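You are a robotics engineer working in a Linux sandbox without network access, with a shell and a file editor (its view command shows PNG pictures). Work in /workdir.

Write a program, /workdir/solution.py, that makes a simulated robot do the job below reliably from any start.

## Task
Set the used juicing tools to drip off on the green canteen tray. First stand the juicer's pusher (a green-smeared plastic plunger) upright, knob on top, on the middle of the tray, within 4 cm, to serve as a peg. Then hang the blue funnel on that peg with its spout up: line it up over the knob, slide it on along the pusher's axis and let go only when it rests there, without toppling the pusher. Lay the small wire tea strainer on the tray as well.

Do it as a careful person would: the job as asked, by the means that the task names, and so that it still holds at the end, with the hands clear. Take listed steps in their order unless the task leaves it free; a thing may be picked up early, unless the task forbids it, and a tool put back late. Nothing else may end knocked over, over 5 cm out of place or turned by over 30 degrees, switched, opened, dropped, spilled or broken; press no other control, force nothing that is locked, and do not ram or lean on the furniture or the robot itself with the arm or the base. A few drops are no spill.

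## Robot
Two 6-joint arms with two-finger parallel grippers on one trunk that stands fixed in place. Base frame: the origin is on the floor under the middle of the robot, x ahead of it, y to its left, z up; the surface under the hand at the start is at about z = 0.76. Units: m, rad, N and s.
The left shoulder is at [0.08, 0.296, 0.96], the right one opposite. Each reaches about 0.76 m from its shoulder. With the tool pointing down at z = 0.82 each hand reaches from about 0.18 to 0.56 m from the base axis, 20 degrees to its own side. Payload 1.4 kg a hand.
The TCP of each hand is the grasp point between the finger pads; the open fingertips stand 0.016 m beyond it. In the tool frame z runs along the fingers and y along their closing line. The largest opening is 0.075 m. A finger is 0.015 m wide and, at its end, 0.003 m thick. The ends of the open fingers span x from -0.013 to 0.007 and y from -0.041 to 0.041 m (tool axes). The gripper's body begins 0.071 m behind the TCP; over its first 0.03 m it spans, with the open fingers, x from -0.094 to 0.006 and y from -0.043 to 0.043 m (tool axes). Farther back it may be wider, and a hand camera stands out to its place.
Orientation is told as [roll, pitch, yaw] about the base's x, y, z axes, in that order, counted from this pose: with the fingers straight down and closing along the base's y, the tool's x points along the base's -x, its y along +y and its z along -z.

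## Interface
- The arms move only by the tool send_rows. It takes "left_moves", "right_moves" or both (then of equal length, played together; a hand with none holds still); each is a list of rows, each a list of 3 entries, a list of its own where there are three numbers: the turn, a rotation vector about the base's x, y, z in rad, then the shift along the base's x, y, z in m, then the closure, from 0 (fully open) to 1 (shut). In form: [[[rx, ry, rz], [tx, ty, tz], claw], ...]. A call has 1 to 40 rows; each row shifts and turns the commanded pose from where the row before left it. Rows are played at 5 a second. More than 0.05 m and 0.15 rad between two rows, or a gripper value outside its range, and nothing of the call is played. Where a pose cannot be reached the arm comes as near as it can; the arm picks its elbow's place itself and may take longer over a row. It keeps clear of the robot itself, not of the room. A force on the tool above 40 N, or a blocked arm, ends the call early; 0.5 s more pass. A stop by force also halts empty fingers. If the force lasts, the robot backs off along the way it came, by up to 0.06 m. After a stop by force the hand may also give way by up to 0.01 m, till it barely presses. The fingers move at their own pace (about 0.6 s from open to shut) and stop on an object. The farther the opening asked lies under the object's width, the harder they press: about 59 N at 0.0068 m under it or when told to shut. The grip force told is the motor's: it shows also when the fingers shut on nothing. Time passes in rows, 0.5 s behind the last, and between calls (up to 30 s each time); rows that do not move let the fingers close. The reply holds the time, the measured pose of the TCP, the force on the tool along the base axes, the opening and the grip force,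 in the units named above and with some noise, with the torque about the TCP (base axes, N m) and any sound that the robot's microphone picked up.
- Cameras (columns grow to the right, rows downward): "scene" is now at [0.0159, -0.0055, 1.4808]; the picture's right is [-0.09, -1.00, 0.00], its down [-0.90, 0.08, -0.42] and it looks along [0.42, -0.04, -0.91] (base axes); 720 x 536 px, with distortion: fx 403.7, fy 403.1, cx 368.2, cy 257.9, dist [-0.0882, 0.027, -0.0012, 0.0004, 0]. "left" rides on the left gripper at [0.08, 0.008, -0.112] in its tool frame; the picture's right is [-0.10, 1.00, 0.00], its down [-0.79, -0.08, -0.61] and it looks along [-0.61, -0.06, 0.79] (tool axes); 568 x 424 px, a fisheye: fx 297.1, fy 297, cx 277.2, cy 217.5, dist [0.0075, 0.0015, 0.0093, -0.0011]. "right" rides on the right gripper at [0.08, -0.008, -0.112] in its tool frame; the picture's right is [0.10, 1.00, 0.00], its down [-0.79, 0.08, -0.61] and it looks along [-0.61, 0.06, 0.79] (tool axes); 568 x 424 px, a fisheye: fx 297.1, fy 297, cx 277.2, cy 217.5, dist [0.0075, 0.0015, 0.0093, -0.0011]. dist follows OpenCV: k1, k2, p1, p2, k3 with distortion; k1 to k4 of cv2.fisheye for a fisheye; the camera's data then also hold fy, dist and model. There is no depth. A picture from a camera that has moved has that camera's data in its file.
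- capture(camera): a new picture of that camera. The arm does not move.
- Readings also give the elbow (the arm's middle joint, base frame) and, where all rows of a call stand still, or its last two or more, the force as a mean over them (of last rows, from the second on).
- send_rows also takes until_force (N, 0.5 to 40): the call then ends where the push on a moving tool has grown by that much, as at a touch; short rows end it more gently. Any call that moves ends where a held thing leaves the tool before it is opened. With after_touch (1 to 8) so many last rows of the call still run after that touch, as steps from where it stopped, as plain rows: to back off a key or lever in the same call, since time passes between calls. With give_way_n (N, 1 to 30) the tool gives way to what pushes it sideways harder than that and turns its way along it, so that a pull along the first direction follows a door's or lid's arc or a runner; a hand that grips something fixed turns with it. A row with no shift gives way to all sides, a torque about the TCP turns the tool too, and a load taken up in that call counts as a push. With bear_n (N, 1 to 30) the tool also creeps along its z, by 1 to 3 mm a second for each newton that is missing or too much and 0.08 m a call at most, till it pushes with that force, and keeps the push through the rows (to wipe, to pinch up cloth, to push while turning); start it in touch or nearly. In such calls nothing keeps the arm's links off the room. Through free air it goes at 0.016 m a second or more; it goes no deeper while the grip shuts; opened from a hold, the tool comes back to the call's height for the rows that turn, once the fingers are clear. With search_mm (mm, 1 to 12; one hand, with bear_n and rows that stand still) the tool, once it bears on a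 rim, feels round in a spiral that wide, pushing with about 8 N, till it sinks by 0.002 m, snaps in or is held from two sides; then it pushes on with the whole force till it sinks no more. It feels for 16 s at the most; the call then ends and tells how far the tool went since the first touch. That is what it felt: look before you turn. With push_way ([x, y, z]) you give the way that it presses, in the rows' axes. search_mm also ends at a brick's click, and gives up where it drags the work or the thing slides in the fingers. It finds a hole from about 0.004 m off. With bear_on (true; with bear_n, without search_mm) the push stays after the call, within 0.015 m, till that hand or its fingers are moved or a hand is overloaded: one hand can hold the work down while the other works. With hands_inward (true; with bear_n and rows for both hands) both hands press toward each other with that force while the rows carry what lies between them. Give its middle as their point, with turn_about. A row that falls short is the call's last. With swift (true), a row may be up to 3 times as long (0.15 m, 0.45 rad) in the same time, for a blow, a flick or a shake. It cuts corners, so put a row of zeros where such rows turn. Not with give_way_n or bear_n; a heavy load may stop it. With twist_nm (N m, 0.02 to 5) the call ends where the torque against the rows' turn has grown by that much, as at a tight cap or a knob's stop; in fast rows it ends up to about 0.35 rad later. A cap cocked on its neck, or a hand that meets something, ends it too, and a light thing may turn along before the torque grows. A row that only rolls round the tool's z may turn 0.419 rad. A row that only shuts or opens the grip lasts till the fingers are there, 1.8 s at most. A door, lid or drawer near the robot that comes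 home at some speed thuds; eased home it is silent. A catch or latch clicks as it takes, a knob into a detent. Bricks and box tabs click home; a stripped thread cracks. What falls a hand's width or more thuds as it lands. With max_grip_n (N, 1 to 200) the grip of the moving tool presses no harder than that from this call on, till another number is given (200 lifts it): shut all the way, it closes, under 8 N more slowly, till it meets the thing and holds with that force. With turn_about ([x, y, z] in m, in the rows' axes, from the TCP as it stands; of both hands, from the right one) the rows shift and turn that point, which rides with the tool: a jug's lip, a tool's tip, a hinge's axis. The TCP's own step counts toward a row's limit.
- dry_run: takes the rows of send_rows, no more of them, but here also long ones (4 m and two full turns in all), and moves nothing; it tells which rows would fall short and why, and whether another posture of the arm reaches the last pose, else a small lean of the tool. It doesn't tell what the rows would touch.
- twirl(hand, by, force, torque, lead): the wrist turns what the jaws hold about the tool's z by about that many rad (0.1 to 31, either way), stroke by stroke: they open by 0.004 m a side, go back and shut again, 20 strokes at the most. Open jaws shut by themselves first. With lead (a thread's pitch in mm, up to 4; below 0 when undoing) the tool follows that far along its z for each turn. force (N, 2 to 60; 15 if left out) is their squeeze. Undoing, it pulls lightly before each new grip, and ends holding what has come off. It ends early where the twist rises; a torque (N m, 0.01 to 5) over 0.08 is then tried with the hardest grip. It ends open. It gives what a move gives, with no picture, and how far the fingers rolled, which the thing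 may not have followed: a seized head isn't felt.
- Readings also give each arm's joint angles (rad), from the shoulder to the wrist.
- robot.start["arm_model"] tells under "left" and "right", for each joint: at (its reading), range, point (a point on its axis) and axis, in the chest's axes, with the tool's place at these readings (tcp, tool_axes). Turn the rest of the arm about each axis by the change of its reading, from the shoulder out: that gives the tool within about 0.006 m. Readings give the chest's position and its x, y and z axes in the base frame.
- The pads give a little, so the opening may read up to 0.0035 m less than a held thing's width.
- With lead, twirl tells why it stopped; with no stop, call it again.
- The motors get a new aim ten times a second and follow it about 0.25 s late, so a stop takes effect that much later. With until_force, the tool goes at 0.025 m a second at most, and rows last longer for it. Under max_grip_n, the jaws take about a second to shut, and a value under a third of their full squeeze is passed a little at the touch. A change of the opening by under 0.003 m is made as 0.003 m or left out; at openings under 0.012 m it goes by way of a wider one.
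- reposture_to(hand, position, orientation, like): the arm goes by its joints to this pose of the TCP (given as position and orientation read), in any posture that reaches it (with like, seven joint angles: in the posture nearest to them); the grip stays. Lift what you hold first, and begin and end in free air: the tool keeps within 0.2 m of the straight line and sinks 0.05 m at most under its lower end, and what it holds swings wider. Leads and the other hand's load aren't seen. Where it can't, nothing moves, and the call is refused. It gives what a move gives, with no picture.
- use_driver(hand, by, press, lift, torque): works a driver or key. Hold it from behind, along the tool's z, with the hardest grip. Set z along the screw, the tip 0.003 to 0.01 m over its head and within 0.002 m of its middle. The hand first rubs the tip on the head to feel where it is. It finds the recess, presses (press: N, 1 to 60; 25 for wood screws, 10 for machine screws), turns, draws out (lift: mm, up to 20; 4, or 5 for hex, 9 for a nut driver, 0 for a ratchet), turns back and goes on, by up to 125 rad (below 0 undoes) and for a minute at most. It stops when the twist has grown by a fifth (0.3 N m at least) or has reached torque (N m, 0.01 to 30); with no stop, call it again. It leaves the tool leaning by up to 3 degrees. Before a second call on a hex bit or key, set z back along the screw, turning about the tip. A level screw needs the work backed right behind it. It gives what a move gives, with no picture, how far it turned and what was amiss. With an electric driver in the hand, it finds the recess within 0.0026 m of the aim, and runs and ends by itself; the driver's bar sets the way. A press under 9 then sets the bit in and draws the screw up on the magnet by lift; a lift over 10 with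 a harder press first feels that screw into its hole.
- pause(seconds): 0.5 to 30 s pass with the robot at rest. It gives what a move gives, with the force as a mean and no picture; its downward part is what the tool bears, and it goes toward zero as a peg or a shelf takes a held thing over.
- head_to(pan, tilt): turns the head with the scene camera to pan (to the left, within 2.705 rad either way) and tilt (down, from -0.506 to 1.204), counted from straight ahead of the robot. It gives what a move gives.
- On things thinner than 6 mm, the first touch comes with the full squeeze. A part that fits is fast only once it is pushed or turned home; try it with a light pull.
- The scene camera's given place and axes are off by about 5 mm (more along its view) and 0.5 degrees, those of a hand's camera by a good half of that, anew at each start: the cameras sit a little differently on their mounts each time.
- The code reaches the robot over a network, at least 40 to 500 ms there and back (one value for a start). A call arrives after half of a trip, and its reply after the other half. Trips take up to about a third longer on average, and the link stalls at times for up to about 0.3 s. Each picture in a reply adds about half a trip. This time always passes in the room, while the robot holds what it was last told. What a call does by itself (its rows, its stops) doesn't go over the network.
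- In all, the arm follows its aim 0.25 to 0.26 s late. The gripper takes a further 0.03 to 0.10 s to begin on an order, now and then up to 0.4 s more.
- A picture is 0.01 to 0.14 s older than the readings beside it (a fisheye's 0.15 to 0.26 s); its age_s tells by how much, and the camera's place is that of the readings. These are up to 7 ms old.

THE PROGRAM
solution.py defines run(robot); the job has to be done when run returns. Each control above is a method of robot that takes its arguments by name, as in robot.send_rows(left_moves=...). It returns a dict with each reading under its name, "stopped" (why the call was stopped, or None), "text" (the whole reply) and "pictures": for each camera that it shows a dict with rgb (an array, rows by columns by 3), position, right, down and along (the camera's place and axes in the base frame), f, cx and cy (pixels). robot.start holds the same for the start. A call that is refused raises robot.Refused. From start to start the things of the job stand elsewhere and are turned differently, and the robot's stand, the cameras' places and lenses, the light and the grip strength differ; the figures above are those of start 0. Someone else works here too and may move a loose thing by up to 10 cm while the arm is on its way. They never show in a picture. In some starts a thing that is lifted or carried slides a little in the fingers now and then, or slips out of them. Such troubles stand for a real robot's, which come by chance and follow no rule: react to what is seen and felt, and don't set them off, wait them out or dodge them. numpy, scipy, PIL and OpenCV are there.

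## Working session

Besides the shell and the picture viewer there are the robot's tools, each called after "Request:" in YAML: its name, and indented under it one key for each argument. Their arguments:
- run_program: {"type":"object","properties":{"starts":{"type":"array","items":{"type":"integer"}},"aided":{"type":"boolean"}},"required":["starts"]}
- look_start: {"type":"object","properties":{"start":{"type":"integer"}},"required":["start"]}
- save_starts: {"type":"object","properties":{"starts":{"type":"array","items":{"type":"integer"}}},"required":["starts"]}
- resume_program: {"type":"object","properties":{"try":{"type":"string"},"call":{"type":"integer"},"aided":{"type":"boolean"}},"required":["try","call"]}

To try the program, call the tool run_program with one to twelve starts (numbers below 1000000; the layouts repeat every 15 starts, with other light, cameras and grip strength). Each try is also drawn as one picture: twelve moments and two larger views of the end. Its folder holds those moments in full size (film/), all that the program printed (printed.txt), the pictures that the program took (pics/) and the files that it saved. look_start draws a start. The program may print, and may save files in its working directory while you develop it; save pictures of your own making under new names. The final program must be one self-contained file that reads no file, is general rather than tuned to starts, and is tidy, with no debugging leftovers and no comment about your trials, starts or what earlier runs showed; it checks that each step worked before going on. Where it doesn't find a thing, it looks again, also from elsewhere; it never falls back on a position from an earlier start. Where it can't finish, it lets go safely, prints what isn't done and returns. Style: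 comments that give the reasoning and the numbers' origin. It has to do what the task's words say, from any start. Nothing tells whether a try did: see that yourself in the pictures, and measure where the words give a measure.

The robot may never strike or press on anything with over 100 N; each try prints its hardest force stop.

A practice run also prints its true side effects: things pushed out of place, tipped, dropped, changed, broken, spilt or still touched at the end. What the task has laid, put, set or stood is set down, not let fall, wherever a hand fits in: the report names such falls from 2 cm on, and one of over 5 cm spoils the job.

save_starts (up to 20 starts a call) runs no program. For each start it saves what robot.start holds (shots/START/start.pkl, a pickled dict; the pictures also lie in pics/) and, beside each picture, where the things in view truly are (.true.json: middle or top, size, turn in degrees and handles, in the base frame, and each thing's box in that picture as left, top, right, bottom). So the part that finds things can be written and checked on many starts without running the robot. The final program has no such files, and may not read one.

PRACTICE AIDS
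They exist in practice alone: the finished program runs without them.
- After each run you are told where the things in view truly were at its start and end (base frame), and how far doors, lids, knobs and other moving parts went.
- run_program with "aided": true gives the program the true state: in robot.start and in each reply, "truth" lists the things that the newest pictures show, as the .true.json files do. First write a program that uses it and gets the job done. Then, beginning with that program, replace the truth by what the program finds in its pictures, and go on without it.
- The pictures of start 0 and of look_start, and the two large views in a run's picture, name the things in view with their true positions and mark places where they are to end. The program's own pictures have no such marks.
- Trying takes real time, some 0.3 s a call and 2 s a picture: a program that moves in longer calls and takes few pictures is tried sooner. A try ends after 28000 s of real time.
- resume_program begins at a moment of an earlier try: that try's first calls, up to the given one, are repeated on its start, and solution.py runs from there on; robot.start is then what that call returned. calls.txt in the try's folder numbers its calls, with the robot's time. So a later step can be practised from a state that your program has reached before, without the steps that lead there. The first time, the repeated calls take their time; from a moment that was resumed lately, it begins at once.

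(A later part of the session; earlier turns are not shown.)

```bash
cd /workdir; diff -r /tmp/src_v11 src -x __pycache__; cat src/g_job.py
```

```text
diff -r -x __pycache__ /tmp/src_v11/b_things.py src/b_things.py
208,212c208,215
<     # Where to grip: how far from the bowl's middle, how deep the fingertips reach past the
<     # wires, and the flaw.  At the first site the wires are parallel and 19 mm clear of the
<     # counter.  The others hold less well, but keep off the tray's rim if it lies across that.
<     sites = [(0.068, 0.012, 0), (0.053, 0.012, 0.008), (0.068, 0.007, 0.012),
<              (0.053, 0.007, 0.016), (0.09, 0.007, 0.014), (0.115, 0.007, 0.016)]
---
>     # Where to grip: x and y from the bowl's middle, the width there, how deep the fingertips reach
>     # past the wire, and the flaw.  At the first site the handle's wires are parallel and 19 mm
>     # clear of the counter.  The next ones hold less well, but keep off the tray's rim if it lies
>     # across that.  The last ones, with a finger in the bowl, are for when it lies along a wall.
>     sites = [(0.068, 0, 0.017, 0.012, 0), (0.053, 0, 0.017, 0.012, 0.008),
>              (0.068, 0, 0.017, 0.007, 0.012), (0.053, 0, 0.017, 0.007, 0.016),
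>              (0.09, 0, 0.017, 0.007, 0.014), (0.115, 0, 0.017, 0.007, 0.016),
>              (0, 0.033, 0.004, 0.012, 0.035), (0, -0.033, 0.004, 0.012, 0.035)]
224,228c227,231
<         """From above, across the handle's two wires.  Leaning is a flaw too: it brings the camera
<         down to a grazing view, which tells the height less well."""
<         grips = [(frame(placed(self.plane, [along, 0, 0]) + (0.016 - depth) * UP,
<                         tool_axes(heading, lean * DEG)), flaw + 0.03 * (lean * DEG) ** 2)
<                  for (along, depth, flaw), heading, lean
---
>         """From above, across the handle's two wires or on the rim.  Leaning is a flaw too: it
>         brings the camera down to a grazing view, which tells the height less well."""
>         grips = [(frame(placed(self.plane, [along, aside, 0]) + (0.016 - depth) * UP,
>                         tool_axes(heading, lean * DEG)), width, flaw + 0.03 * (lean * DEG) ** 2)
>                  for (along, aside, width, depth, flaw), heading, lean
230c233,234
<         return [([grip], 0.017, flaw) for grip, flaw in grips if self.suits(grip, 0.019)]
---
>         return [([grip], width, flaw) for grip, width, flaw in grips
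>                 if width < 0.01 or self.suits(grip, 0.019)]
diff -r -x __pycache__ /tmp/src_v11/c_seeing.py src/c_seeing.py
275,277c275,289
<     lid_x, lid_y = view.at_height(lid, skirt)[:, :2].min(0)
<     dbg('lid', (np.r_[lid_x, lid_y] - tray.position[:2]).round(3), len(lid))
<     return [[(lid_x - 0.02, lid_y - 0.02, 0), (lid_x + 0.3, lid_y + 0.2, COUNTER_Z + 0.24)],
---
>     return fences(view.at_height(lid, skirt)[:, :2].min(0), tray)
> 
> 
> def fences(lid, tray):
>     """The boxes, given the least x and y of the lid's green.
> 
>     The juicer's ends are half round, of radius 0.081 m, about two axes 0.093 m apart.  The green
>     tells the front axis to about 0.004 m, and three times that is added all round.
>     """
>     (x, y), axis = tray.position[:2], np.r_[lid + [0.078, 0.072], COUNTER_Z]
>     juicer = [[(-dx, -dy, 0), (0.093 + dx, dy, 0.24)] for dx, dy, _ in ring(0.093, 0, 32)[1:8]]
>     beside = [[(-0.121, -0.042, 0), (0, 0.042, 0.072)],     # the handle of its pulp box
>               [(0.02, -0.057, 0), (0.28, 1, 0.24)],         # the cups behind and left of it
>               [(-1, 0.243, 0), (2, 2, 2)]]                  # the partition on the left
>     return [*(axis + np.array(juicer + beside)),
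280,281c292
<             [(0, 0.56, 0), (2, 2, 2)],                  # the partition on the left
<             [(-1, -1, 0), (0.14, 1, 0.86)]]             # the robot's own stand
---
>             [(-1, -1, 0), (0.14, 1, 0.86)]]                 # the robot's own stand
# ---------------------------------------------------------------------------------------------
# The job

def lookout(x, y, z, heading, lean):
    return frame([x, y, z], tool_axes(heading * DEG, lean * DEG))


# Where to look from: the head's pan and tilt, the left hand, the right hand.  The hands are well
# above the juicer and to the sides of the head's view.  What glare, a finger or the picture's
# edge hides from one set shows from the next.
LOOKOUTS = [((0.1, 1.0), lookout(0.25, 0.35, 1.07, -25, 20), lookout(0.24, -0.24, 1.07, 25, 28)),
            ((-0.1, 1.1), lookout(0.22, 0.33, 1.02, -5, 5), lookout(0.25, -0.25, 1.06, 0, 15)),
            ((0.4, 1.1), lookout(0.24, 0.22, 1.06, 10, 15), lookout(0.27, -0.12, 1.07, 40, 17))]
TRIES = 8       # for each step; a fall takes up to four of them
TIGHT = 0.008   # with less room than this for the hand, way is made first if that can be done

# A move: the hand takes the thing with this grip (of this width) to one of the places on the base.
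Plan = namedtuple("Plan", "room thing base places hand grip width", defaults=[None] * 6)


def approach(thing, grips, share):
    """The tool's poses on the way in to grips, with a share of the way still to go.  At first all
    of the hand is above the thing, so it does no harm if that has been moved."""
    poses = thing.pose @ grips
    rise = thing.cloud()[:, 2].max() + 0.055 - poses[..., 2, 3]
    return backed_off(poses, share * rise, share * 0.055)


class Job:
    def __init__(self, robot):
        self.robot = robot
        self.hands = [Hand(robot, side) for side in ("left", "right")]
        self.scene = Scene(robot, self.hands)
        self.things = self.scene.things
        self.tried = []         # the tool's poses at the grips that it has gone for
        self.steps = {self.stand_pusher: "stand the pusher on the middle of the tray",
                      self.hang_funnel: "hang the funnel on the pusher",
                      self.lay_strainer: "lay the strainer on the tray"}

    # -- Moving and looking

    def rise(self):
        """The hands start in free air and hide the counter: straight up first, then aside."""
        for hand, goal in zip(self.hands, LOOKOUTS[0][1:]):
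            ups = [lookout(*hand.pose[:2, 3], 1.05, 0, lean) for lean in range(10, 70, 5)]
            leeway = hand.balls(ups, FULL_OPENING)[1]
            hand.go([ups[np.argmax(np.minimum(leeway, 0.01))], goal])
            hand.calibrate()

    def travel(self, hand, goal):
        """Take the hand to the goal, a margin clear of everything or as clear as at either end."""
        load, room = hand.load, self.scene.room(hand, hand.load)
        points = placed(inv(hand.grip), load.skin[::3]) if load else np.zeros((0, 3))

        def gaps(poses):
            balls, leeway = hand.balls(poses, hand.opening, np.c_[points, np.zeros(len(points))])
            centres, radii = balls[..., :3], balls[..., 3]
            return np.c_[np.minimum(room.gaps(centres), room.heights(centres)) - radii,
                         leeway + 0.025]

        def passable(a, b):
            return (gaps(line_between(a, b, 0.012)) >= needed).all()

        for margin in (0.03, 0.015):
            needed = np.minimum(gaps([hand.pose, goal]).min(0) - 0.003, margin)
            if route := find_route(hand.pose, goal, passable, carrying=bool(load)):
                dbg('route', [p[:3, 3].round(3).tolist() for p in route], needed.min().round(3), margin)
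                return self.carry(hand, route) if load else hand.go(route)
        raise Setback(f"the {hand.side} hand has no free way")

    def carry(self, hand, route):
        """A load that slides down in the fingers could catch on the tray's rim and drag the tray
        along.  So within its own length of the rim it is looked at after every 0.05 m."""
        load, grip = hand.load, hand.grip
        way = np.concatenate([line_between(*leg, 0.025) for leg in zip([hand.pose, *route], route)])
        length = norm(load.skin - grip[:3, 3], axis=1).max()
        near = cKDTree(self.things[Tray].cloud()).query(way[:, :3, 3])[0] < length + 0.02
        for stage in np.split(way, [i for i in range(2, len(way), 2) if near[i:i + 2].any()]):
            hand.go(stage)
            self.scene.find_in_hand(hand, self.scene.view(hand))
            if load.off(hand.pose @ inv(grip)) > 0.015:     # half the route's margin
                raise Setback(f"the {load.name} has slid in the fingers")

    def look_around(self, first):
        """Survey the counter from one set of lookouts after another till everything is found."""
        missing = [Funnel, Pusher, Strainer]
        for (pan, tilt), *goals in LOOKOUTS[first:] + LOOKOUTS[:first]:
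            self.robot.head_to(pan=pan, tilt=tilt)
            for hand, goal in zip(self.hands, goals):
                # While the obstacles are unknown, only the head moves.
                if self.scene.boxes and norm(hand.pose[:3, 3] - goal[:3, 3]) > 0.03:
                    with suppress(Setback):     # then it looks from where it has got to
                        self.travel(hand, goal)
                        hand.set_opening(FULL_OPENING)
            missing = self.scene.survey(missing)
            if not missing:
                return
        print("Not found:", ", ".join(kind.name for kind in missing))

    # -- Planning.  Places are poses in the frame of a base: the tray, or the pusher as a peg.

    def vacant(self, thing, base, places, margin):
        """Those of the places where the thing is clear of all but a peg that it is to hang on."""
        room = Room(self.scene.boxes, self.scene.all_but(thing, base))
        return [place for place in places
                if room.gaps(placed(base.pose @ place, thing.skin[::3])).min() > margin]

    def best_place(self, plan):
        """The place that leaves the hand most room: that room, and the place.  Among equals it is
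        the one that takes the least turning."""
        _, thing, base, places, hand, grip, width = plan
        room, poses = self.scene.room(hand, thing, base), base.pose @ places @ grip
        clear = np.min([hand.clearance(frame(up * UP) @ poses, width, room)
                        for up in (0, thing.at(base.pose @ places[0]).lift)], axis=0)
        turning = Rotation.from_matrix(poses[:, :3, :3] @ (thing.pose @ grip)[:3, :3].T)
        best = np.argmax(np.minimum(clear, 0.03) + 0.05 * np.minimum(clear, 0.06)
                         - 0.001 * turning.magnitude())
        return clear[best], places[best]

    def plan(self, thing, base, places):
        """The hand and the grip that leave most room, in taking the thing and in putting it down.

        Room beyond 0.03 m counts little.  Then a steep grip is preferred, one near the thing's
        middle and with that on the camera's side, one not tried there before, and the left hand,
        which leaves the head's view free.
        """
        places = [place @ spin for place in self.vacant(thing, base, places, 0.005)
                  for spin in thing.spins]
        options = [(-1, Plan(0))]
        ways = thing.grips(places[0]) if places else []
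        for hand, (grips, width, flaw) in product(self.hands, ways):
            room, poses = self.scene.room(hand, thing), thing.pose @ grips
            take = np.min([hand.clearance(approach(thing, grips, share), width, room)
                           for share in (0, 1)], axis=0)
            plan = Plan(0, thing, base, places, hand, grips[take.argmax()], width)
            put = self.best_place(plan)[0] if take.max() > 0 else 0     # the same for the family
            middle, least = placed(inv(grips[0]), thing.middle), np.minimum(take, put)
            worth = (np.minimum(least, 0.03) + 0.05 * (np.minimum(take, 0.06) + min(put, 0.06))
                     - 0.008 * poses[:, 2, 2] - 0.1 * norm(middle) + 0.008 * (middle[0] > 0)
                     - sum(0.01 * (norm(poses - pose, axis=(1, 2)) < 0.2) for pose in self.tried)
                     + 0.004 * (hand.side == "left") - flaw)
            options += [(worth[i], plan._replace(room=least[i], grip=grips[i]))
                        for i in np.flatnonzero(least > 0)]
        return max(options, key=lambda option: option[0])[1]

    def spare_places(self, thing):
        """A sample of places where the thing can be left, resting as it does now: on the tray,
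        or on the counter to its left unless it could roll away there."""
        spots = grid(np.arange(-2, 3) * 0.04, np.arange(-3, 4 if thing.toppled else 10) * 0.04)
        places = [shifted(rest, [x, y, Tray.floor * (y < Tray.half[1])])
                  for x, y in spots for rest in thing.rests()[int(thing.toppled)]]
        places = self.vacant(thing, self.things[Tray], places, 0.02)
        return np.random.default_rng(len(self.tried)).permutation(places)[:30]

    def plan_ahead(self, thing, base, places, movable):
        """The plan for this move or, if that is tight, for one that makes way for it: a toppled
        thing is laid down the right way round, or a neighbour is set aside."""
        def room_with(other, pose):
            other.pose, real = pose, other.pose
            room, other.pose = self.plan(thing, base, places).room, real
            return room

        tray, plan = self.things[Tray], self.plan(thing, base, places)
        for other in movable:
            if plan.room < TIGHT and (
                    thing.toppled if other is thing else
                    other is not base and room_with(other, shifted(other.pose, -UP)) > TIGHT):
                spare = self.spare_places(other)
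                rooms = np.array([room_with(other, tray.pose @ place) for place in spare])
                better = spare[rooms > max(TIGHT, 0.7 * rooms.max(initial=0))]
                dbg('detour', other.name, rooms.round(3))
                detour = self.plan_ahead(other, tray, better,
                                         [each for each in movable if each is not other])
                plan = max(plan, detour, key=lambda each: each.room)
        return plan

    # -- Handling

    def pick(self, plan):
        """Close in on the thing, with a new look before each part of the way, and grip it."""
        _, thing, _, _, hand, grip, width = plan
        self.tried.append(thing.pose @ grip)
        self.travel(hand, approach(thing, grip, 1))
        hand.set_opening(opening_for(width))
        for share in (0.6, 0.25, 0, 0):
            self.scene.watch(hand, thing)
            hand.settle(approach(thing, grip, share), 0.005 if share else 0.0015)
        if norm((hand.pose - thing.pose @ grip)[:3, 3]) > 0.006:    # more than friction leaves
            raise Setback(f"the {hand.side} hand does not get to the {thing.name}")
        hand.set_opening(0)
        dbg('width', hand.opening)
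        if abs(hand.opening - width) > 0.006:
            raise Setback(f"the fingers have missed the {thing.name}")
        hand.load, hand.grip, hand.width = thing, inv(thing.pose) @ hand.pose, width

    def descend(self, hand, base, place, rise):
        """Bring the load straight down on its place, lining it up anew each time the height has
        about halved, till touch and sight agree that it rests there."""
        load, grip, heights = hand.load, hand.grip, np.geomspace(rise, 0.018, 2 + (rise > 0.05))
        for height in heights:
            self.scene.follow(hand, base)
            if norm(step_between(grip, hand.grip)[3:]) > 10 * DEG:      # too much to turn blindly
                raise Setback(f"the {load.name} has swung in the fingers")
            hand.settle(shifted(base.pose @ place, height * UP) @ hand.grip,
                        0.003 if height > heights[-1] else 0.0015)
        touched = hand.lower(load.position[2] - (base.pose @ place)[2, 3], 0.006)
        self.scene.follow(hand, base)
        goal = base.pose @ place
        miss = step_between(goal, load.pose)
        dbg('rests', touched, (miss * [1e3, 1e3, 1e3, 57, 57, 57]).round(1))
        # The height tells most: on the tray's rim, or off the peg's axis, the load rests too high.
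        # The pusher rights itself from twice this tilt.
        aside, height, tilt = norm(miss[:2]), abs(miss[2]), norm(miss[3:5])
        if not touched or aside > 0.03 or height > 0.012 or tilt > 8 * DEG:
            raise Setback(f"the {load.name} does not come to rest in its place")
        load.pose = shifted(goal, miss[:3] * [1, 1, 0])

    def put(self, plan):
        """Carry the load over the best of the places and let it down there."""
        _, load, base, _, hand, _, _ = plan
        for last_try in (False, False, False, True):
            clear, place = self.best_place(plan._replace(grip=hand.grip))
            dbg('place', round(clear, 3), step_between(np.eye(4), place).round(3))
            if clear < -0.01:
                raise Setback(f"the {load.name} has turned too far in the fingers")
            rise = load.at(base.pose @ place).lift
            above = shifted(base.pose @ place, rise * UP)
            try:
                self.travel(hand, above @ hand.grip)
                return self.descend(hand, base, place, rise)
            except Setback:     # straight up first: any other way might drag peg or tray along
                dbg('again', __import__('sys').exc_info()[1])
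                up = np.clip(load.at(above).bottom - load.bottom, 0, rise)
                hand.settle(shifted(hand.pose, up * UP), 0.005)
                if last_try or not hand.holds:
                    raise

    def put_back(self, plan, taken):
        """Set the load down where it was taken, or failing that on whatever is below it.  If it
        has slipped out, it has to be sought anew."""
        _, load, _, _, hand, grip, width = plan
        with suppress(Setback):
            hand.set_opening(0)         # for a fresh reading of what is between the fingers
            if hand.holds:
                tool, room = taken.pose @ hand.grip, self.scene.room(hand, load)
                if hand.clearance([tool], width, room)[0] < 0:
                    tool = taken.pose @ grip    # no room to undo a swing: it goes down as it hangs
                up = taken.lift + taken.bottom - load.at(tool @ inv(hand.grip)).bottom
                self.travel(hand, shifted(tool, up * UP))
        with suppress(Setback):
            if hand.holds:
                hand.lower(load.bottom - COUNTER_Z, doubt=load.bottom - COUNTER_Z)
        if not hand.holds:
            del self.things[type(load)]
            self.scene.fallen.add(type(load))

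    def move(self, thing, base, places):
        """Move the thing to one of the places on the base, or else make way for that.  The hand
        ends empty, come what may."""
        plan = self.plan_ahead(thing, base, places, [
            other for other in self.things.values() if type(other) is not Tray])
        if plan.room <= 0:
            raise Setback(f"neither hand can move the {thing.name}")
        thing, hand = plan.thing, plan.hand
        dbg('plan', hand.side, thing.name, round(plan.room, 3), 'site', plan.grip[:3, 3].round(3), 'lean', round(np.arccos(-plan.grip[2, 2]) / DEG), 'z', (thing.pose @ plan.grip)[:3, 2].round(2), 'x', (thing.pose @ plan.grip)[:3, 0].round(2), len(plan.places))
        try:
            self.pick(plan)
            taken, error = thing.at(thing.pose), hand.error
            hand.settle(shifted(hand.pose, thing.lift * UP), 0.005)
            self.scene.find_in_hand(hand, self.scene.view(hand))
            self.put(plan)
            hand.load = None
            self.scene.fallen.discard(type(thing))
        finally:
            if hand.load:
                hand.error = error      # as it was measured there
                self.put_back(plan, taken)
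            hand.load = None
            hand.set_opening(opening_for(plan.width))
            hand.withdraw()

    # -- The steps

    def stand_pusher(self):
        self.move(self.things[Pusher], self.things[Tray], [frame(Tray.floor * UP)])

    def hang_funnel(self):
        self.move(self.things[Funnel], self.things[Pusher], [frame(Funnel.seat * UP)])

    def lay_strainer(self):
        """Anywhere on the tray's flat floor, but not under the funnel: that reaches 0.076 m from
        the middle with its tab, and the peg may stand 0.02 m off."""
        strainer, tray = self.things[Strainer], self.things[Tray]
        spots = grid(np.arange(-6, 7) * 0.015, np.arange(-10, 11) * 0.015, [Tray.floor])
        places = np.array([shifted(pose, spot) for pose in spun(np.eye(4), 15) for spot in spots])
        points = np.array([placed(place, strainer.skin)[:, :2] for place in places])
        fits = ((np.abs(points) < Tray.half_floor - 0.008).all((1, 2))
                & (norm(points, axis=2).min(1) > 0.095))
        self.move(strainer, tray, places[fits])

    def open_steps(self):
        """The steps not seen to be done, in order, each with whether it can be done now."""
        tray, pusher, funnel, strainer = map(self.things.get, (Tray, Pusher, Funnel, Strainer))
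        hangs = bool(pusher and funnel and funnel.hangs)
        # 0.04 m are allowed; 0.01 m of that is kept for what hanging the funnel may add.
        stands = (pusher and pusher.round
                  and norm((pusher.position - tray.position)[:2]) < (0.04 if hangs else 0.03))
        lies = strainer and tray.margin(strainer.cloud()) > -0.015
        steps = [(self.stand_pusher, Pusher, stands, pusher),
                 (self.hang_funnel, Funnel, hangs, funnel and stands),
                 (self.lay_strainer, Strainer, lies, strainer)]
        # What has only fallen into its place is taken up again and set down properly.
        return {step: bool(possible) for step, kind, there, possible in steps
                if not there or kind in self.scene.fallen}

    def do(self):
        tries, first = dict.fromkeys(self.steps, 0), 0
        self.rise()
        while True:
            self.look_around(first)
            step = next((step for step, possible in self.open_steps().items()
                         if possible and tries[step] < TRIES), None)
            if step is None:
                return
            tries[step] += 1
            try:
                step()
                first = 0
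            except Setback as setback:
                print(f"Could not {self.steps[step]} yet: {setback}")
                # The same lookouts might repeat a wrong finding, so repeated setbacks change them.
                first = (tries[step] - 1) % len(LOOKOUTS)


def run(robot):
    job = Job(robot)
    try:
        job.do()
    except (Setback, robot.Refused) as trouble:
        print("Giving up:", trouble)
    finally:
        left = [job.steps[step] for step in job.open_steps()]
        print("Not done: " + "; ".join(left) if left else "Done: all three tools are on the tray.")
```

```bash
cd /workdir; cp /tmp/solution_035.py solution.py; cat src/a_geometry.py src/b_things.py
```

```text
"""Set the juicing tools to drip off: pusher on the tray, funnel on the pusher, strainer beside.

The program goes round one loop: look at the counter, then do the first step that is still open.
So every step is checked by the next look, and a thing that was moved or has fallen is simply
found again.

The arms' readings are millimetres and degrees off, and there is no depth picture.  So shapes of
the things are fitted to the edges in the pictures, which places hand, load and goal against one
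another.  Only the last millimetres down are done by touch.
"""
from collections import namedtuple
from contextlib import suppress
from copy import copy
from functools import cached_property
from itertools import product

import cv2
import numpy as np
from numpy.linalg import inv, norm
from scipy.linalg import block_diag
from scipy.spatial import cKDTree
from scipy.spatial.transform import Rotation

COUNTER_Z = 0.76        # the height of the counter, as given
FULL_OPENING = 0.075    # of the gripper, as given
UP = np.array([0.0, 0.0, 1.0])
DEG = np.pi / 180


class Setback(Exception):
    """A step did not work out: the program looks at the counter anew and goes on from there."""


# ---------------------------------------------------------------------------------------------
# Poses are 4 x 4 matrices in the base frame; a step is a shift and a rotation vector (6 numbers)

def turn(vector):
    return cv2.Rodrigues(np.asarray(vector, float))[0]


def frame(position=(0, 0, 0), axes=np.eye(3)):
    pose = np.eye(4)
    pose[:3, :3], pose[:3, 3] = axes, position
    return pose


def placed(pose, points):
    return np.asarray(points) @ pose[:3, :3].T + pose[:3, 3]


def stepped(pose, step):
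    return frame(pose[:3, 3] + step[:3], turn(step[3:]) @ pose[:3, :3])


def shifted(pose, shift):
    return frame(pose[:3, 3] + shift, pose[:3, :3])


def step_between(a, b):
    turned = Rotation.from_matrix(b[:3, :3] @ a[:3, :3].T).as_rotvec()
    return np.r_[b[:3, 3] - a[:3, 3], turned]


def line_between(a, b, pace):
    """Poses from just after a up to b, at most pace (m) and 4 * pace (rad) apart."""
    step = step_between(a, b)
    count = int(max(norm(step[:3]), norm(step[3:]) / 4) / pace) + 1
    return [stepped(a, step * (i + 1) / count) for i in range(count)]


def spun(pose, spacing):
    """The pose turned all round the vertical through the origin, spacing degrees apart."""
    return [frame(axes=turn(angle * DEG * UP)) @ pose for angle in range(0, 360, spacing)]


def around(pose, distance):
    """The pose, and the same shifted either way along each axis."""
    return [shifted(pose, distance * way) for way in [0, *np.eye(3), *-np.eye(3)]]


def tilt_of(pose):
    return np.arccos(np.clip(pose[2, 2], -1, 1))


def tool_axes(heading, lean):
    """Fingers down, then swung out by lean towards heading; they close along a level line."""
    return turn(heading * UP) @ turn([0, -lean, 0]) @ np.diag([-1.0, 1.0, -1.0])


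def sampled(corners, spacing):
    """Points along a polyline, with its direction at each."""
    corners = np.asarray(corners, float)
    lengths = norm(np.diff(corners, axis=0), axis=1)
    marks = np.r_[0, np.cumsum(lengths)]
    count = max(1, round(marks[-1] / spacing))
    along = (np.arange(count) + 0.5) * marks[-1] / count
    leg = np.searchsorted(marks, along) - 1
    ways = (corners[leg + 1] - corners[leg]) / lengths[leg, None]
    return corners[leg] + ways * (along - marks[leg])[:, None], ways


def ring(radius, z, count=48):
    angles = np.linspace(0, 2 * np.pi, count + 1)
    return np.c_[radius * np.cos(angles), radius * np.sin(angles), np.full(count + 1, z)]


def gaps_to_boxes(points, boxes):
    """For each point the distance to the nearest of the upright boxes (two corners each)."""
    points = points[..., None, :]
    outside = np.maximum(boxes[:, 0] - points, points - boxes[:, 1])
    return norm(np.maximum(outside, 0), axis=-1).min(-1)


def grid(*axes):
    return np.stack(np.meshgrid(*axes, indexing="ij"), -1).reshape(-1, len(axes))


# ---------------------------------------------------------------------------------------------
# The things.  Their measures come from outlines fitted to close views of them.

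class Thing:
    """A rigid shape with a pose.  At rest its z is upright and its origin on the counter."""
    tint = None         # direction in Lab colour in which it differs from all around it, if any
    wires = ()          # half the widths of its wires; none where the contour is a plain edge
    # Limits for View.match.  Below the first a picture tells nothing about the thing; the second
    # lies between what chance edges give and what the thing's own contour does.
    least_match, sure_match = 0.0, 0.0
    lift = 0.042        # takes it over the tray's rim (0.022 m) with the arm's error to spare
    round = False       # whether it looks the same when it is turned round the vertical
    toppled = False
    spins = [np.eye(4)]     # the turns that leave its shape as it is

    def __init__(self, pose):
        self.pose = pose

    @property
    def position(self):
        return self.pose[:3, 3]

    @property
    def bottom(self):
        return self.cloud()[:, 2].min()

    def at(self, pose):
        """A copy of it in another pose."""
        other = copy(self)
        other.pose = pose
        return other

    def cloud(self):
        """Points all over its surface (base frame)."""
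        return placed(self.pose, self.skin)

    def off(self, pose):
        """How far any part of it is from where it would be in that pose."""
        return norm(self.cloud() - placed(pose, self.skin), axis=1).max()

    def lookalikes(self):
        """Its pose, and those that a fit might take for it."""
        return [self.pose]

    def suits(self, grip, width):
        """Whether the fingers can close to this width there with nothing else of it in the way:
        nothing wider between them, and nothing as far back as the gripper's body or camera."""
        x, y, z = placed(inv(grip), self.skin).T
        between = (z < 0.018) & (x < 0.01) & (x > 0.8 * z - 0.018)      # the wedge of a finger
        # The body begins 0.071 m behind the TCP, and the camera on its +x side at about 0.09 m.
        return (np.abs(y[between]).max() < width / 2 + 0.003
                and (z > np.where(x < 0.01, -0.065, -0.085)).all())


class Turned(Thing):
    """A solid of revolution, given by its profile: (radius, height) from the foot up."""
    least_match, sure_match = 0.3, 0.49
    spins = spun(np.eye(4), 10)

    @property
    def toppled(self):
        return tilt_of(self.pose) > 30 * DEG

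    @property
    def round(self):
        return not self.toppled

    @cached_property
    def skin(self):
        return np.concatenate([ring(r, z, 4 + int(600 * r))
                               for r, z in [*sampled(self.profile, 0.01)[0], *self.profile]])

    @classmethod
    def rests(cls):
        """The ways it can rest on a level top, with its middle over the origin: standing, or
        lying on the two widest parts of its profile."""
        (r1, z1), (r2, z2) = cls.profile[cls.lies_on]
        axes = turn([0, np.pi / 2 - np.arctan2(r2 - r1, z2 - z1), 0])
        origin = -np.r_[(axes @ cls.middle)[:2], (axes @ [r1, 0, z1])[2]]
        return [[np.eye(4)], spun(frame(origin, axes), 15)]

    def grips(self, place):
        """The ways to take it to such a place.  Each is a family of tool poses that differ by a
        turn round the axis, the width there, and a flaw: how much room it is worth to avoid it.

        Upright, it is held at the first site, from which the fingers can leave upwards.  Taking
        it slantwise lets the hand's camera see its foot.  Lying, it is taken any way that works.
        """
        sites = self.sites if self.at(place).toppled else self.sites[:1]
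        ways = (product(sites, range(35, 76, 5), [0]) if self.round else
                product(sites, range(35, 146, 10), [0, np.pi]))
        grips = [(width, frame(height * UP, tool_axes(0, lean * DEG))
                  @ frame(-short * UP, turn(roll * UP)))
                 for (height, width, short), lean, roll in ways]
        return [(self.spins @ grip, width, 0) for width, grip in grips if self.suits(grip, width)]

    def evidence(self, views):
        """Above 1 if it is there.  One of the three cameras may see nothing of it."""
        return np.mean(sorted(view.match(self) for view in views)[1:]) / self.sure_match

    def radius_at(self, height):
        r, z = self.profile.T
        return np.interp(height, z + 1e-9 * np.arange(len(z)), r, left=0, right=0)

    def contour(self, eye, spacing):
        """Visible points where the surface turns away from the eye, and tangents (own frame).

        The tangents run counter-clockwise round the shape as the eye sees it.
        """
        r, z = self.profile.T
        rise, run = np.diff(z), np.diff(r)
        distance, bearing = np.hypot(*eye[:2]), np.arctan2(eye[1], eye[0])
        # Band i faces the eye where swing[i] * cos(angle from the bearing) + level[i] > 0.
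        swing, level = rise * distance, -run * (eye[2] - z[:-1]) - rise * r[:-1]
        parts = []
        for i in range(len(rise)):
            if abs(level[i]) < abs(swing[i]):
                points, ways = sampled(self.profile[i:i + 2], spacing)
                for side in (1, -1):
                    angle = bearing + side * np.arccos(-level[i] / swing[i])
                    plane = np.array([[np.cos(angle), np.sin(angle), 0], UP])
                    parts.append((points @ plane, side * ways @ plane))
            if i > 0 and run[i - 1] * rise[i] > rise[i - 1] * run[i]:       # a convex edge
                points, ways = sampled(ring(r[i], z[i]), spacing)
                cosine = np.cos(np.arctan2(points[:, 1], points[:, 0]) - bearing)
                below, above = (swing[k] * cosine + level[k] > 0 for k in (i - 1, i))
                ways = ways * np.where(above, 1, -1)[:, None]
                parts.append((points[below != above], ways[below != above]))
        points, ways = map(np.concatenate, zip(*parts))
        hidden = self.hides(points, eye)
        return points[~hidden], ways[~hidden]

    def hides(self, points, eye):
        """For each point, whether the solid lies between it and the eye (own frame)."""
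        sight = (eye - points) / norm(eye - points, axis=1)[:, None]
        # Probe the 0.18 m of each line of sight that are nearest to the solid.
        first = np.maximum(((self.middle - points) * sight).sum(1) - 0.09, 0.003)
        depths = first[:, None] + np.arange(0, 0.18, 0.003)
        ahead = points[:, None] + sight[:, None] * depths[..., None]
        return (norm(ahead[..., :2], axis=2) < self.radius_at(ahead[..., 2]) - 3e-4).any(1)


class Pusher(Turned):
    name = "pusher"
    # Tapered body, flange, the knob's stem and its cap.
    profile = np.array([(0, 0), (22, 0), (23, 1.5), (25.5, 108.5), (35, 108.5), (35, 116.5),
                        (13.7, 121.5), (13.7, 136.6), (16.2, 142), (16.2, 144.5), (13.6, 146),
                        (0, 146)]) / 1000
    lies_on = [2, 4]    # corners of the profile: foot and flange
    middle = np.array([0, 0, 0.085])
    size = 0.028        # half the width of its patch of colour
    # Where to grip: the height, the width there, and how far the TCP stops short of the axis.
    # A shallow grip lets the hand roll to the side without a fingertip meeting the counter.
    sites = [(0.14, 0.031, 0), (0.065, 0.049, 0), (0.065, 0.049, 0.008), (0.02, 0.047, 0.008)]

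    @staticmethod
    def likeness(view):
        return view.colour(55, 105, 0.12)       # yellowish green


class Funnel(Turned):
    name = "funnel"
    # Rim, cone and spout.
    profile = np.array([(0, 0), (57.5, 0), (57.5, 5), (8.4, 71.4), (5.8, 125), (0, 125)]) / 1000
    lies_on = [2, 4]    # the rim and the spout's end
    middle = np.array([0, 0, 0.025])
    size = 0.055
    tint = np.float32([0, 0.3, -0.95])
    sites = [(0.093, 0.016, 0), (0.093, 0.016, 0.006)]          # low on the spout
    seat = 0.0875       # how far above the pusher's foot the rim is when the cone meets the knob

    @cached_property
    def skin(self):
        tab = ring(0.076, 0.002)[:-1]       # a small tab on the rim, which may point anywhere
        return np.r_[super().skin, tab[placed(self.pose, tab)[:, 2] > COUNTER_Z]]

    @classmethod
    def rests(cls):
        return super().rests() + [[frame(cls.seat * UP)]]

    @property
    def lift(self):
        return 0.09 if self.hangs else super().lift     # the knob reaches 0.06 m into it

    @property
    def hangs(self):
        """Nothing but the peg can hold it up in the air."""
        return self.round and self.position[2] > COUNTER_Z + 0.8 * self.seat

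    @staticmethod
    def likeness(view):
        return view.colour(200, 245, 0.3)       # blue


class Strainer(Thing):
    """The origin is under the bowl and the handle slopes down along x to the counter."""
    name = "strainer"
    middle = np.array([0, 0, 0.03])
    size = 0.034
    wires = (0.0012, 0.0022)                # handle and rim
    least_match, sure_match = 0.14, 0.35    # steel wire shows faintly on a steel counter
    lift = 0.07                             # if it swings in the fingers, the bowl drops 0.04 m
    plane = frame([0, 0, 0.0346], turn([0, 13.5 * DEG, 0]))     # of the rim and the handle
    bend = ring(1, 0, 12)[:7, [1, 0, 2]]                        # half a circle, bulging along x
    handle = np.r_[[(35, 9.8, 0), (55, 6.1, 0)], 7.9 * bend + (131.3, 0, 0),
                   [(55, -6.1, 0), (35, -9.8, 0)]] / 1000
    hook = (-7.1 * bend - (38.6, 0, 2.2)) / 1000
    # Where to grip: x and y from the bowl's middle, the width there, how deep the fingertips reach
    # past the wire, and the flaw.  At the first site the handle's wires are parallel and 19 mm
    # clear of the counter.  The next ones hold less well, but keep off the tray's rim if it lies
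    # across that.  The last ones, with a finger in the bowl, are for when it lies along a wall.
    sites = [(0.068, 0, 0.017, 0.012, 0), (0.053, 0, 0.017, 0.012, 0.008),
             (0.068, 0, 0.017, 0.007, 0.012), (0.053, 0, 0.017, 0.007, 0.016),
             (0.09, 0, 0.017, 0.007, 0.014), (0.115, 0, 0.017, 0.007, 0.016),
             (0, 0.033, 0.004, 0.012, 0.035), (0, -0.033, 0.004, 0.012, 0.035)]

    @cached_property
    def skin(self):
        bowl = [ring(0.034 * np.cos(a), -0.034 * np.sin(a), 12) for a in (0.4, 0.8, 1.2, 1.5)]
        return np.r_[self.contour(None, 0.01)[0], placed(self.plane, np.concatenate(bowl))]

    @classmethod
    def rests(cls):
        return [spun(np.eye(4), 8)]

    def grips(self, place):
        """From above, across the handle's two wires or on the rim.  Leaning is a flaw too: it
        brings the camera down to a grazing view, which tells the height less well."""
        grips = [(frame(placed(self.plane, [along, aside, 0]) + (0.016 - depth) * UP,
                        tool_axes(heading, lean * DEG)), width, flaw + 0.03 * (lean * DEG) ** 2)
                 for (along, aside, width, depth, flaw), heading, lean
                 in product(self.sites, (0, np.pi), range(-10, 31, 10))]
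        return [([grip], width, flaw) for grip, width, flaw in grips
                if width < 0.01 or self.suits(grip, 0.019)]

    def lookalikes(self):
        """Turned by 8 degrees, one wire of the handle lies where the other did; turned end for
        end, both do."""
        return [self.pose @ frame([shift, 0, 0], turn(angle * DEG * UP))
                for shift, angle in [(0, 0), (0, 8), (0, -8), (0.165, 180)]]

    def evidence(self, views):
        """Above 1 if it is there.  From afar the wire is faint, so the mesh counts too.  Summed
        over three pictures, the glitter of other things comes to about 1.15 at most."""
        mesh = placed(self.pose @ self.plane, np.r_[ring(0.01, -0.01, 8), ring(0.022, -0.008, 16)])
        beside = placed(self.pose @ self.plane, ring(0.05, -0.012, 24))
        return sum(view.match(self) + view.likeness_at(Strainer, mesh).mean()
                   - view.likeness_at(Strainer, beside).mean() for view in views) / 1.15

    def contour(self, eye, spacing):
        lines = [sampled(line, spacing) for line in (ring(0.0338, 0), self.handle, self.hook)]
        points, ways = map(np.concatenate, zip(*lines))
        return placed(self.plane, points), ways @ self.plane[:3, :3].T

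    @staticmethod
    def likeness(view):
        """The mesh glitters: its brightness changes from pixel to pixel in every direction."""
        weakest = np.sqrt(np.maximum(cv2.cornerMinEigenVal(view.lab[..., 0].copy(), 5, 3), 0))
        return weakest / (weakest + 0.5) * (view.hsv[..., 1] < 0.3)


class Tray(Thing):
    """The origin is under its middle and its long sides run along y."""
    name = "tray"
    least_match, sure_match = 0.1, 0.3      # the arms hide much of its rim
    tint = np.float32([0, -0.8, 0.6])
    floor = 0.004                           # its thickness
    half = np.array([0.16, 0.215])          # half the outer measures
    half_floor = np.array([0.13, 0.185])    # ... and those of the flat floor

    def __init__(self, pose):
        super().__init__(pose)
        # The rim is a flat lip and a sloping wall.
        self.skin = np.concatenate([sampled(self.loop(inset, z), 0.008)[0] for inset, z in
                                    [(0, 0.0223), (0.009, 0.0223), (0.02, 0.013)]])

    def loop(self, inset, z):
        """A line all round, this far in from the edge, whose corners have a radius of 52 mm."""
        arc = ring(0.052 - inset, z, 40)
        corners = [arc[10 * i:10 * i + 11] + np.r_[(self.half - 0.052) * signs, 0]
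                   for i, signs in enumerate([(1, 1), (-1, 1), (-1, -1), (1, -1)])]
        return np.concatenate(corners + [corners[0][:1]])

    def contour(self, eye, spacing):
        return sampled(self.loop(0, 0.0193), 2 * spacing)

    def margin(self, points):
        """How far the points lie inside the flat floor (the least; below 0 if outside)."""
        return (self.half_floor - np.abs(placed(inv(self.pose), points)[..., :2])).min((-1, -2))

    @staticmethod
    def likeness(view):
        return view.colour(103, 160, 0.2)       # a bluer green than the pusher's


class Fingers(Thing):
    """The edges of the fingers that the hand's own camera sees, in the tool frame."""
    back = np.array([(8.4, 1.7, 10.7), (8.3, 6.5, -15.3), (8.8, 21.2, -52)]) / 1000
    pad = np.array([(-2.8, -0.3, 13.6), (-16.4, -0.2, -1), (-42.5, 1.1, -33)]) / 1000

    def __init__(self, pose, opening):
        super().__init__(pose)
        self.edges = [[(edge + [0, opening / 2, 0]) * [1, side, 1]
                       for edge in (self.back, self.pad)] for side in (1, -1)]

    def contour(self, eye, spacing):
        lines = [sampled(edge, spacing) for finger in self.edges for edge in finger]
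        return tuple(map(np.concatenate, zip(*lines)))
```

```bash
cd /workdir; cat src/d_planning.py src/e_hand.py
```

```text
# ---------------------------------------------------------------------------------------------
# Planning: which poses the arm reaches, and how near it comes to other things

def hand_balls(opening):
    """The gripper as balls (x, y, z, radius) in the tool frame, after its given measures."""
    balls = [(0.088, 0, -0.12, 0.026), (0.05, 0, -0.125, 0.016), (0.02, 0, -0.13, 0.016),  # camera
             (-0.044, 0, -0.125, 0.042), (-0.044, 0, -0.167, 0.042)]                    # motors
    for side in (1, -1):
        balls += [(x, side * 0.025, -0.092, 0.026) for x in (-0.07, -0.044, -0.018)]
        finger = [(-0.002, 0.002, 0.012, 0.004), (-0.008, 0.002, 0.003, 0.006),
                  (0.004, 0.002, 0.009, 0.005), (0.002, 0.003, -0.005, 0.007),
                  (-0.016, 0.003, -0.009, 0.007), (-0.001, 0.005, -0.022, 0.01),
                  (-0.025, 0.003, -0.024, 0.01), (-0.008, 0.009, -0.048, 0.017),
                  (-0.04, 0.006, -0.05, 0.017)]
        balls += [(x, side * (y + opening / 2), z, r) for x, y, z, r in finger]
    return np.array(balls)


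def opening_for(width):
    """The fingers come in with 14 mm to spare on either side, or 10 mm round a thick body."""
    return min(width + 0.028, 0.069)


def backed_off(poses, up, back):
    """The tool's poses moved up and back, though never across the fingers: what lies between
    them when they are open stays untouched."""
    poses = np.array(poses)
    across, along = poses[..., :3, 1], poses[..., :3, 2]
    way = np.multiply.outer(up, UP) - back * along * [1, 1, 0]
    poses[..., :3, 3] += way - across * (way * across).sum(-1, keepdims=True)
    return poses


class Arm:
    """Joint 1 turns an upright plane and joints 2 to 4 swing in it.  The axes of joints 5 and 6
    meet in the wrist, which lies in that plane too, so a pose gives the posture directly."""
    # With less reach to spare the elbow is nearly straight (under 0.43 rad).  Then the joints'
    # friction reads as a large force, and the arm no longer follows its aim.
    least_spare = 0.012

    def __init__(self, start, side):
        model, chest = start["arm_model"][side], np.array(start["chest position"])
        real = [0, 1, 3, 4, 5, 6]       # the third of the seven joints is a dummy
        points, axis = np.array(model["point"])[real] + chest, np.array(model["axis"][6])
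        tool = frame(model["tcp"] + chest, np.transpose(model["tool_axes"]))
        wrist = points[5] + axis * ((points[4] - points[5]) @ axis)
        self.base = np.r_[points[0, :2], points[1, 2]]
        self.lengths = norm(np.diff([self.base, *points[1:4], wrist], axis=0), axis=1)
        self.wrist = placed(inv(tool), wrist)
        ranges, at = np.array(model["range"])[real[1:]], np.array(model["at"])[real[1:]]
        self.half_ranges = np.diff(ranges)[:, 0] / 2
        self.centres = self.posture(tool[None])[1][0] + ranges.mean(1) - at
        self.centres[3:] = 0            # the wrist's joints turn equally far either way

    def posture(self, poses):
        """Shoulder, elbow, joint 4 and wrist; the angles of joints 2 to 6; the reach to spare."""
        offset, upper, fore, neck = self.lengths
        x, _, z, wrist = np.moveaxis(poses[:, :3] @ frame(self.wrist), -1, 0)
        out = (wrist - self.base) * [1, 1, 0]
        out /= norm(out, axis=1)[:, None]

        def way(dip):
            return out * np.cos(dip)[:, None] - UP * np.sin(dip)[:, None]

        def dip_of(vector):
            return np.arctan2(-vector[:, 2], (vector * out).sum(1))

        shoulder, knuckle = self.base + offset * out, wrist - neck * way(dip_of(z))
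        span = norm(knuckle - shoulder, axis=1)
        bend = np.arccos(np.clip((span ** 2 - upper ** 2 - fore ** 2) / (2 * upper * fore), -1, 1))
        dip = dip_of(knuckle - shoulder) - np.arctan2(fore * np.sin(bend),
                                                      upper + fore * np.cos(bend))
        swing = np.arcsin(np.clip(np.cross(out, z)[:, 2], -1, 1))
        roll = np.arccos(np.clip((x * way(dip_of(z) + np.pi / 2)).sum(1), -1, 1))
        return (np.stack([shoulder, shoulder + upper * way(dip), knuckle, wrist], 1),
                np.c_[dip, bend, dip_of(z) - dip - bend, swing, roll], upper + fore - span)

    def within_reach(self, poses):
        """The poses, drawn in towards the shoulder where they would stretch the elbow."""
        joints, _, spare = self.posture(poses)
        inward = joints[:, 0] - joints[:, 2]
        shifts = inward * (np.maximum(self.least_spare - spare, 0) / norm(inward, axis=1))[:, None]
        return [shifted(pose, shift) for pose, shift in zip(poses, shifts)]

    def links(self, poses):
        """The links as balls, and the leeway to the arm's limits, scaled to compare with gaps:
        0.05 m of reach or 0.3 rad of a joint is as good as a gap of 0.03 m."""
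        joints, angles, spare = self.posture(poses)
        free = (self.half_ranges - np.abs(angles - self.centres)).min(1)
        shares = np.array([0.25, 0.5, 0.75, 1])[:, None, None]
        centres = joints[:, None, :-1] + shares * np.diff(joints, axis=1)[:, None]
        centres = centres.reshape(len(poses), -1, 3)
        radii = np.full((*centres.shape[:2], 1), 0.045)     # the links are under 0.09 m thick
        return np.dstack([centres, radii]), np.minimum(0.6 * (spare - self.least_spare), 0.1 * free)


class Room:
    """What has to be kept clear of: upright boxes and the surfaces of things."""

    def __init__(self, boxes, things):
        self.boxes = np.array(boxes)
        self.tree = cKDTree(np.concatenate([thing.cloud() for thing in things]))
        self.tray = next(thing for thing in things if type(thing) is Tray)

    def heights(self, points):
        """For each point its height over the counter or the tray's floor."""
        on_tray = self.tray.margin(points[..., None, :]) > -0.01
        return points[..., 2] - COUNTER_Z - Tray.floor * on_tray

    def gaps(self, points):
        """For each point the gap to the nearest obstacle but the counter and the tray's floor."""
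        to_things = self.tree.query(points, distance_upper_bound=0.12)[0]
        return np.minimum(gaps_to_boxes(points, self.boxes), to_things)


def find_route(start, goal, passable, carrying):
    """The cheapest way start - via - via - goal whose legs are all passable, or None.

    The vias lie above the ends or nearer to the robot.  There the tool keeps its orientation, or
    leans farther out, or points ahead, from where the wrist turns either way within its range.
    While a thing is carried, height costs much, and so does a swerve towards the counter's
    front edge: the thing should not fall far if it slips.
    """
    def cost(a, b):
        way, turning = (b - a)[..., :3, 3], norm((b - a)[..., :3, :3], axis=(-2, -1))
        beyond = ((a + b) / 2 - np.minimum(start, goal))[..., :3, 3]
        risk = np.maximum(beyond[..., 2], 0) + 3 * np.maximum(-beyond[..., 0], 0)
        return (norm(way, axis=-1) + 0.07 * turning
                + 20 * carrying * risk * norm(way[..., :2], axis=-1))

    def vias(end):
        level = np.cross(end[:3, 2] - 0.1 * end[:3, 0], UP)
        leaned = turn(20 * DEG * level / norm(level)) @ end[:3, :3]
        shifts = grid([0, -0.05, -0.11], [0, 0.05, -0.05], [0, 0.03, 0.07, 0.12, 0.17])
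        poses = [frame(end[:3, 3] + shift, axes) for shift in shifts
                 for axes in (end[:3, :3], leaned, tool_axes(0, 25 * DEG))]
        return np.reshape([pose for pose in poses if passable(end, pose)], (-1, 4, 4))

    if passable(start, goal) and not carrying:
        return [goal]
    firsts, lasts = vias(start), vias(goal)
    costs = cost(start, firsts)[:, None] + cost(firsts[:, None], lasts) + cost(lasts, goal)
    for i, j in zip(*np.unravel_index(np.argsort(costs, axis=None), costs.shape)):
        if passable(firsts[i], lasts[j]):
            return [firsts[i], lasts[j], goal]
    return None


# ---------------------------------------------------------------------------------------------
# The hands

class Hand:
    """One arm with its gripper and camera.

    The true pose is some millimetres and degrees off the reading.  That error is measured with
    the hand's camera and holds for poses nearby.  The reading in turn trails the aim, so the aim
    is corrected till the reading is right.
    """

    def __init__(self, robot, side):
        self.robot, self.side, self.arm = robot, side, Arm(robot.start, side)
        self.note(robot.start)
        self.aim, self.claw = self.reading, 0.0
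        self.error = np.eye(4)
        camera = View(robot.start["pictures"][side]).stated
        self.mount = self.stated_mount = inv(self.reading) @ camera
        self.load = None    # what it holds
        self.grip = None    # the tool's pose in the frame of what it holds
        self.width = None   # of what it holds, at the grip

    @property
    def pose(self):
        return self.reading @ self.error

    @property
    def holds(self):
        return self.load is not None and self.opening > self.width / 2

    def note(self, reply):
        axes = Rotation.from_euler("xyz", reply[self.side + "_orientation"]).as_matrix()
        self.reading = frame(reply[self.side + "_position"], axes @ tool_axes(0, 0))
        self.opening = reply[self.side + "_grip_width"]
        self.force = reply[self.side + "_ft_force"]

    def send(self, aims):
        """One row to each aim, then two at rest, so that a picture taken next is not stale."""
        aims = self.arm.within_reach(np.array([*aims, aims[-1], aims[-1]]))
        while aims:
            batch, aims = aims[:40], aims[40:]
            steps = map(step_between, [self.aim, *batch], batch)
            rows = [[step[3:].tolist(), step[:3].tolist(), self.claw] for step in steps]
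            try:
                reply = self.robot.send_rows(**{self.side + "_moves": rows})
            except self.robot.Refused as refusal:
                raise Setback(f"a move of the {self.side} arm was refused: {refusal}") from None
            self.note(reply)
            # A row that falls short also ends the call, and leaves the aim where the tool is.
            # That does no harm within the routes' margin of the end.
            stop, short = reply["stopped"], "out of reach" in reply["text"]
            self.aim = self.reading if stop or short else batch[-1]
            if self.load:
                self.load.pose = self.pose @ inv(self.grip)
            if stop or norm((self.aim - batch[-1])[:3, 3]) > 0.03:
                raise Setback(f"the {self.side} arm was stopped: {stop or 'out of reach'}")

    def go(self, route):
        """Through the poses of the route at 0.125 m/s, aiming high by what a load makes it sag."""
        aims, sag = [self.aim], 0.006 * UP * bool(self.load)
        for pose in route:
            aims += line_between(aims[-1], shifted(pose @ inv(self.error), sag), 0.025)
        self.send(aims[1:])

    def nudge(self, shift, rotation=(0, 0, 0)):
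        """Move the aim at 0.05 m/s; the lead that it has on the tool stays."""
        self.send(line_between(self.aim, stepped(self.aim, np.r_[shift, rotation]), 0.01))

    def settle(self, pose, within):
        """Close in on the pose.  Friction holds the joints back, so it takes a few steps."""
        for _ in range(6):
            miss = step_between(self.pose, pose)
            if max(norm(miss[:3]), 0.1 * norm(miss[3:])) < within:
                return
            self.nudge(miss[:3], miss[3:])
            lead = step_between(self.reading, self.aim)[:3]
            # Friction and weight account for up to 0.03 m and 20 N at full reach, 7 N upwards.
            if norm(lead) > 0.04 or norm(self.force) > 25 or self.force[2] > 10:
                self.nudge(-lead)
                raise Setback(f"something holds the {self.side} hand back")

    def lower(self, drop, doubt):
        """Lower the load till it rests, which should be after drop, give or take doubt (m).

        The force reading is too rough for things this light.  But once the load rests, the tool
        stays behind its aim by 2 mm more with every step of 2 mm.  The joints also stick and
        slip by some 3 mm, so a touch that comes too early has to show twice as clearly.  A load
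        that gives way in the fingers hides all that; then twice the friction's force ends it.
        """
        expected, lags = self.pose[2, 3] - drop, []
        self.nudge(-max(drop - doubt, 0) * UP)
        for _ in range(15 + round(doubt / 0.001)):
            lags.append(self.reading[2, 3] - self.aim[2, 3])
            steps = 3 if self.pose[2, 3] < expected + 0.007 else 6
            behind = lags[-1] - max(lags[:-steps], default=np.inf)
            if rests := behind > 0.0015 * steps or self.force[2] > 14:
                break
            self.nudge(-0.002 * UP)
        dbg('lowered', round(1000 * (self.pose[2, 3] - expected), 1), 'after', len(lags), 'lag', round(1000 * (lags[-1] - lags[0]), 1), self.force)
        # Take the push off, or the hand would jerk down on letting go.  0.002 m keep the load down.
        self.nudge(max(lags[-1] - lags[0] - 0.002, 0.003) * UP)
        return rests

    def set_opening(self, opening):
        self.claw = float(np.clip(1 - opening / FULL_OPENING, 0, 1))
        self.send([self.aim])

    def withdraw(self):
        """Up and back along the fingers, which takes them off a knob, a spout or a handle."""
        self.nudge((backed_off(self.pose, 0.05, 0.04) - self.pose)[:3, 3])

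    def balls(self, poses, opening, carried=np.zeros((0, 4))):
        """Arm, gripper and the balls carried (tool frame) at the poses, and the arm's leeway."""
        poses = np.asarray(poses)
        links, leeway = self.arm.links(poses @ inv(self.error))
        own = np.r_[hand_balls(opening), carried]
        centres = own[:, :3] @ np.swapaxes(poses[:, :3, :3], 1, 2) + poses[:, None, :3, 3]
        own = np.dstack([centres, np.broadcast_to(own[:, 3], centres.shape[:2])])
        return np.concatenate([links, own], 1), leeway

    def body(self):
        return self.balls([self.pose], self.opening)[0][0]

    def clearance(self, poses, width, room):
        """For each pose the least of the arm's leeway and of the gaps, also on the fingertips'
        way as they close to this width.  The counter's height is known well, so 5 mm over it
        are as good as 30 mm from anything else."""
        wide = opening_for(width)
        closing = np.r_[hand_balls((wide + width) / 2), hand_balls(width)]
        balls, leeway = self.balls(poses, wide, closing[closing[:, 2] > -0.01])
        centres, radii = balls[..., :3], balls[..., 3]
        gaps = np.minimum(room.gaps(centres) - radii, 6 * (room.heights(centres) - radii))
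        return np.minimum(gaps.min(1), leeway)

    def view(self):
        view = View(self.robot.capture(camera=self.side)["pictures"][self.side])
        self.reading = view.stated @ inv(self.stated_mount)
        view.pose = self.pose @ self.mount
        return view

    def mask_gripper(self, view):
        view.mask_fingers(Fingers(self.pose, self.opening))
        body = placed(self.pose, grid([-0.09, 0.008], [-0.055, 0, 0.055], [-0.06, -0.1]))
        cv2.fillConvexPoly(view.usable, cv2.convexHull(view.project(body).astype(np.int32)), 0)

    def calibrate(self):
        """The camera sits some 3 mm off its stated place; the fingers in its picture tell how.
        They are so near that this shifts them by 10 pixels, hence the starts all around."""
        view = self.view()
        fingers = Fingers(self.pose, self.opening)
        align_best(view, around(view.pose, 0.005) + around(view.pose, 0.01), [(view, fingers)],
                   {view: slack(0.004, 0.004, 0.3, 0.3)}, (8, 8, 5, 3, 2))
        self.mount = inv(self.pose) @ view.pose

    def adopt(self, view):
        """Take over what a fit has found out about the camera's pose and that of the load."""
        error = inv(self.reading) @ view.pose @ inv(self.mount)
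        if norm(error[:3, 3]) > 0.045:      # with the head camera's, it stays under 0.03 m
            raise Setback(f"the pictures do not agree with the readings of the {self.side} arm")
        self.error = error
        if self.load:
            self.grip = inv(self.load.pose) @ self.pose
```

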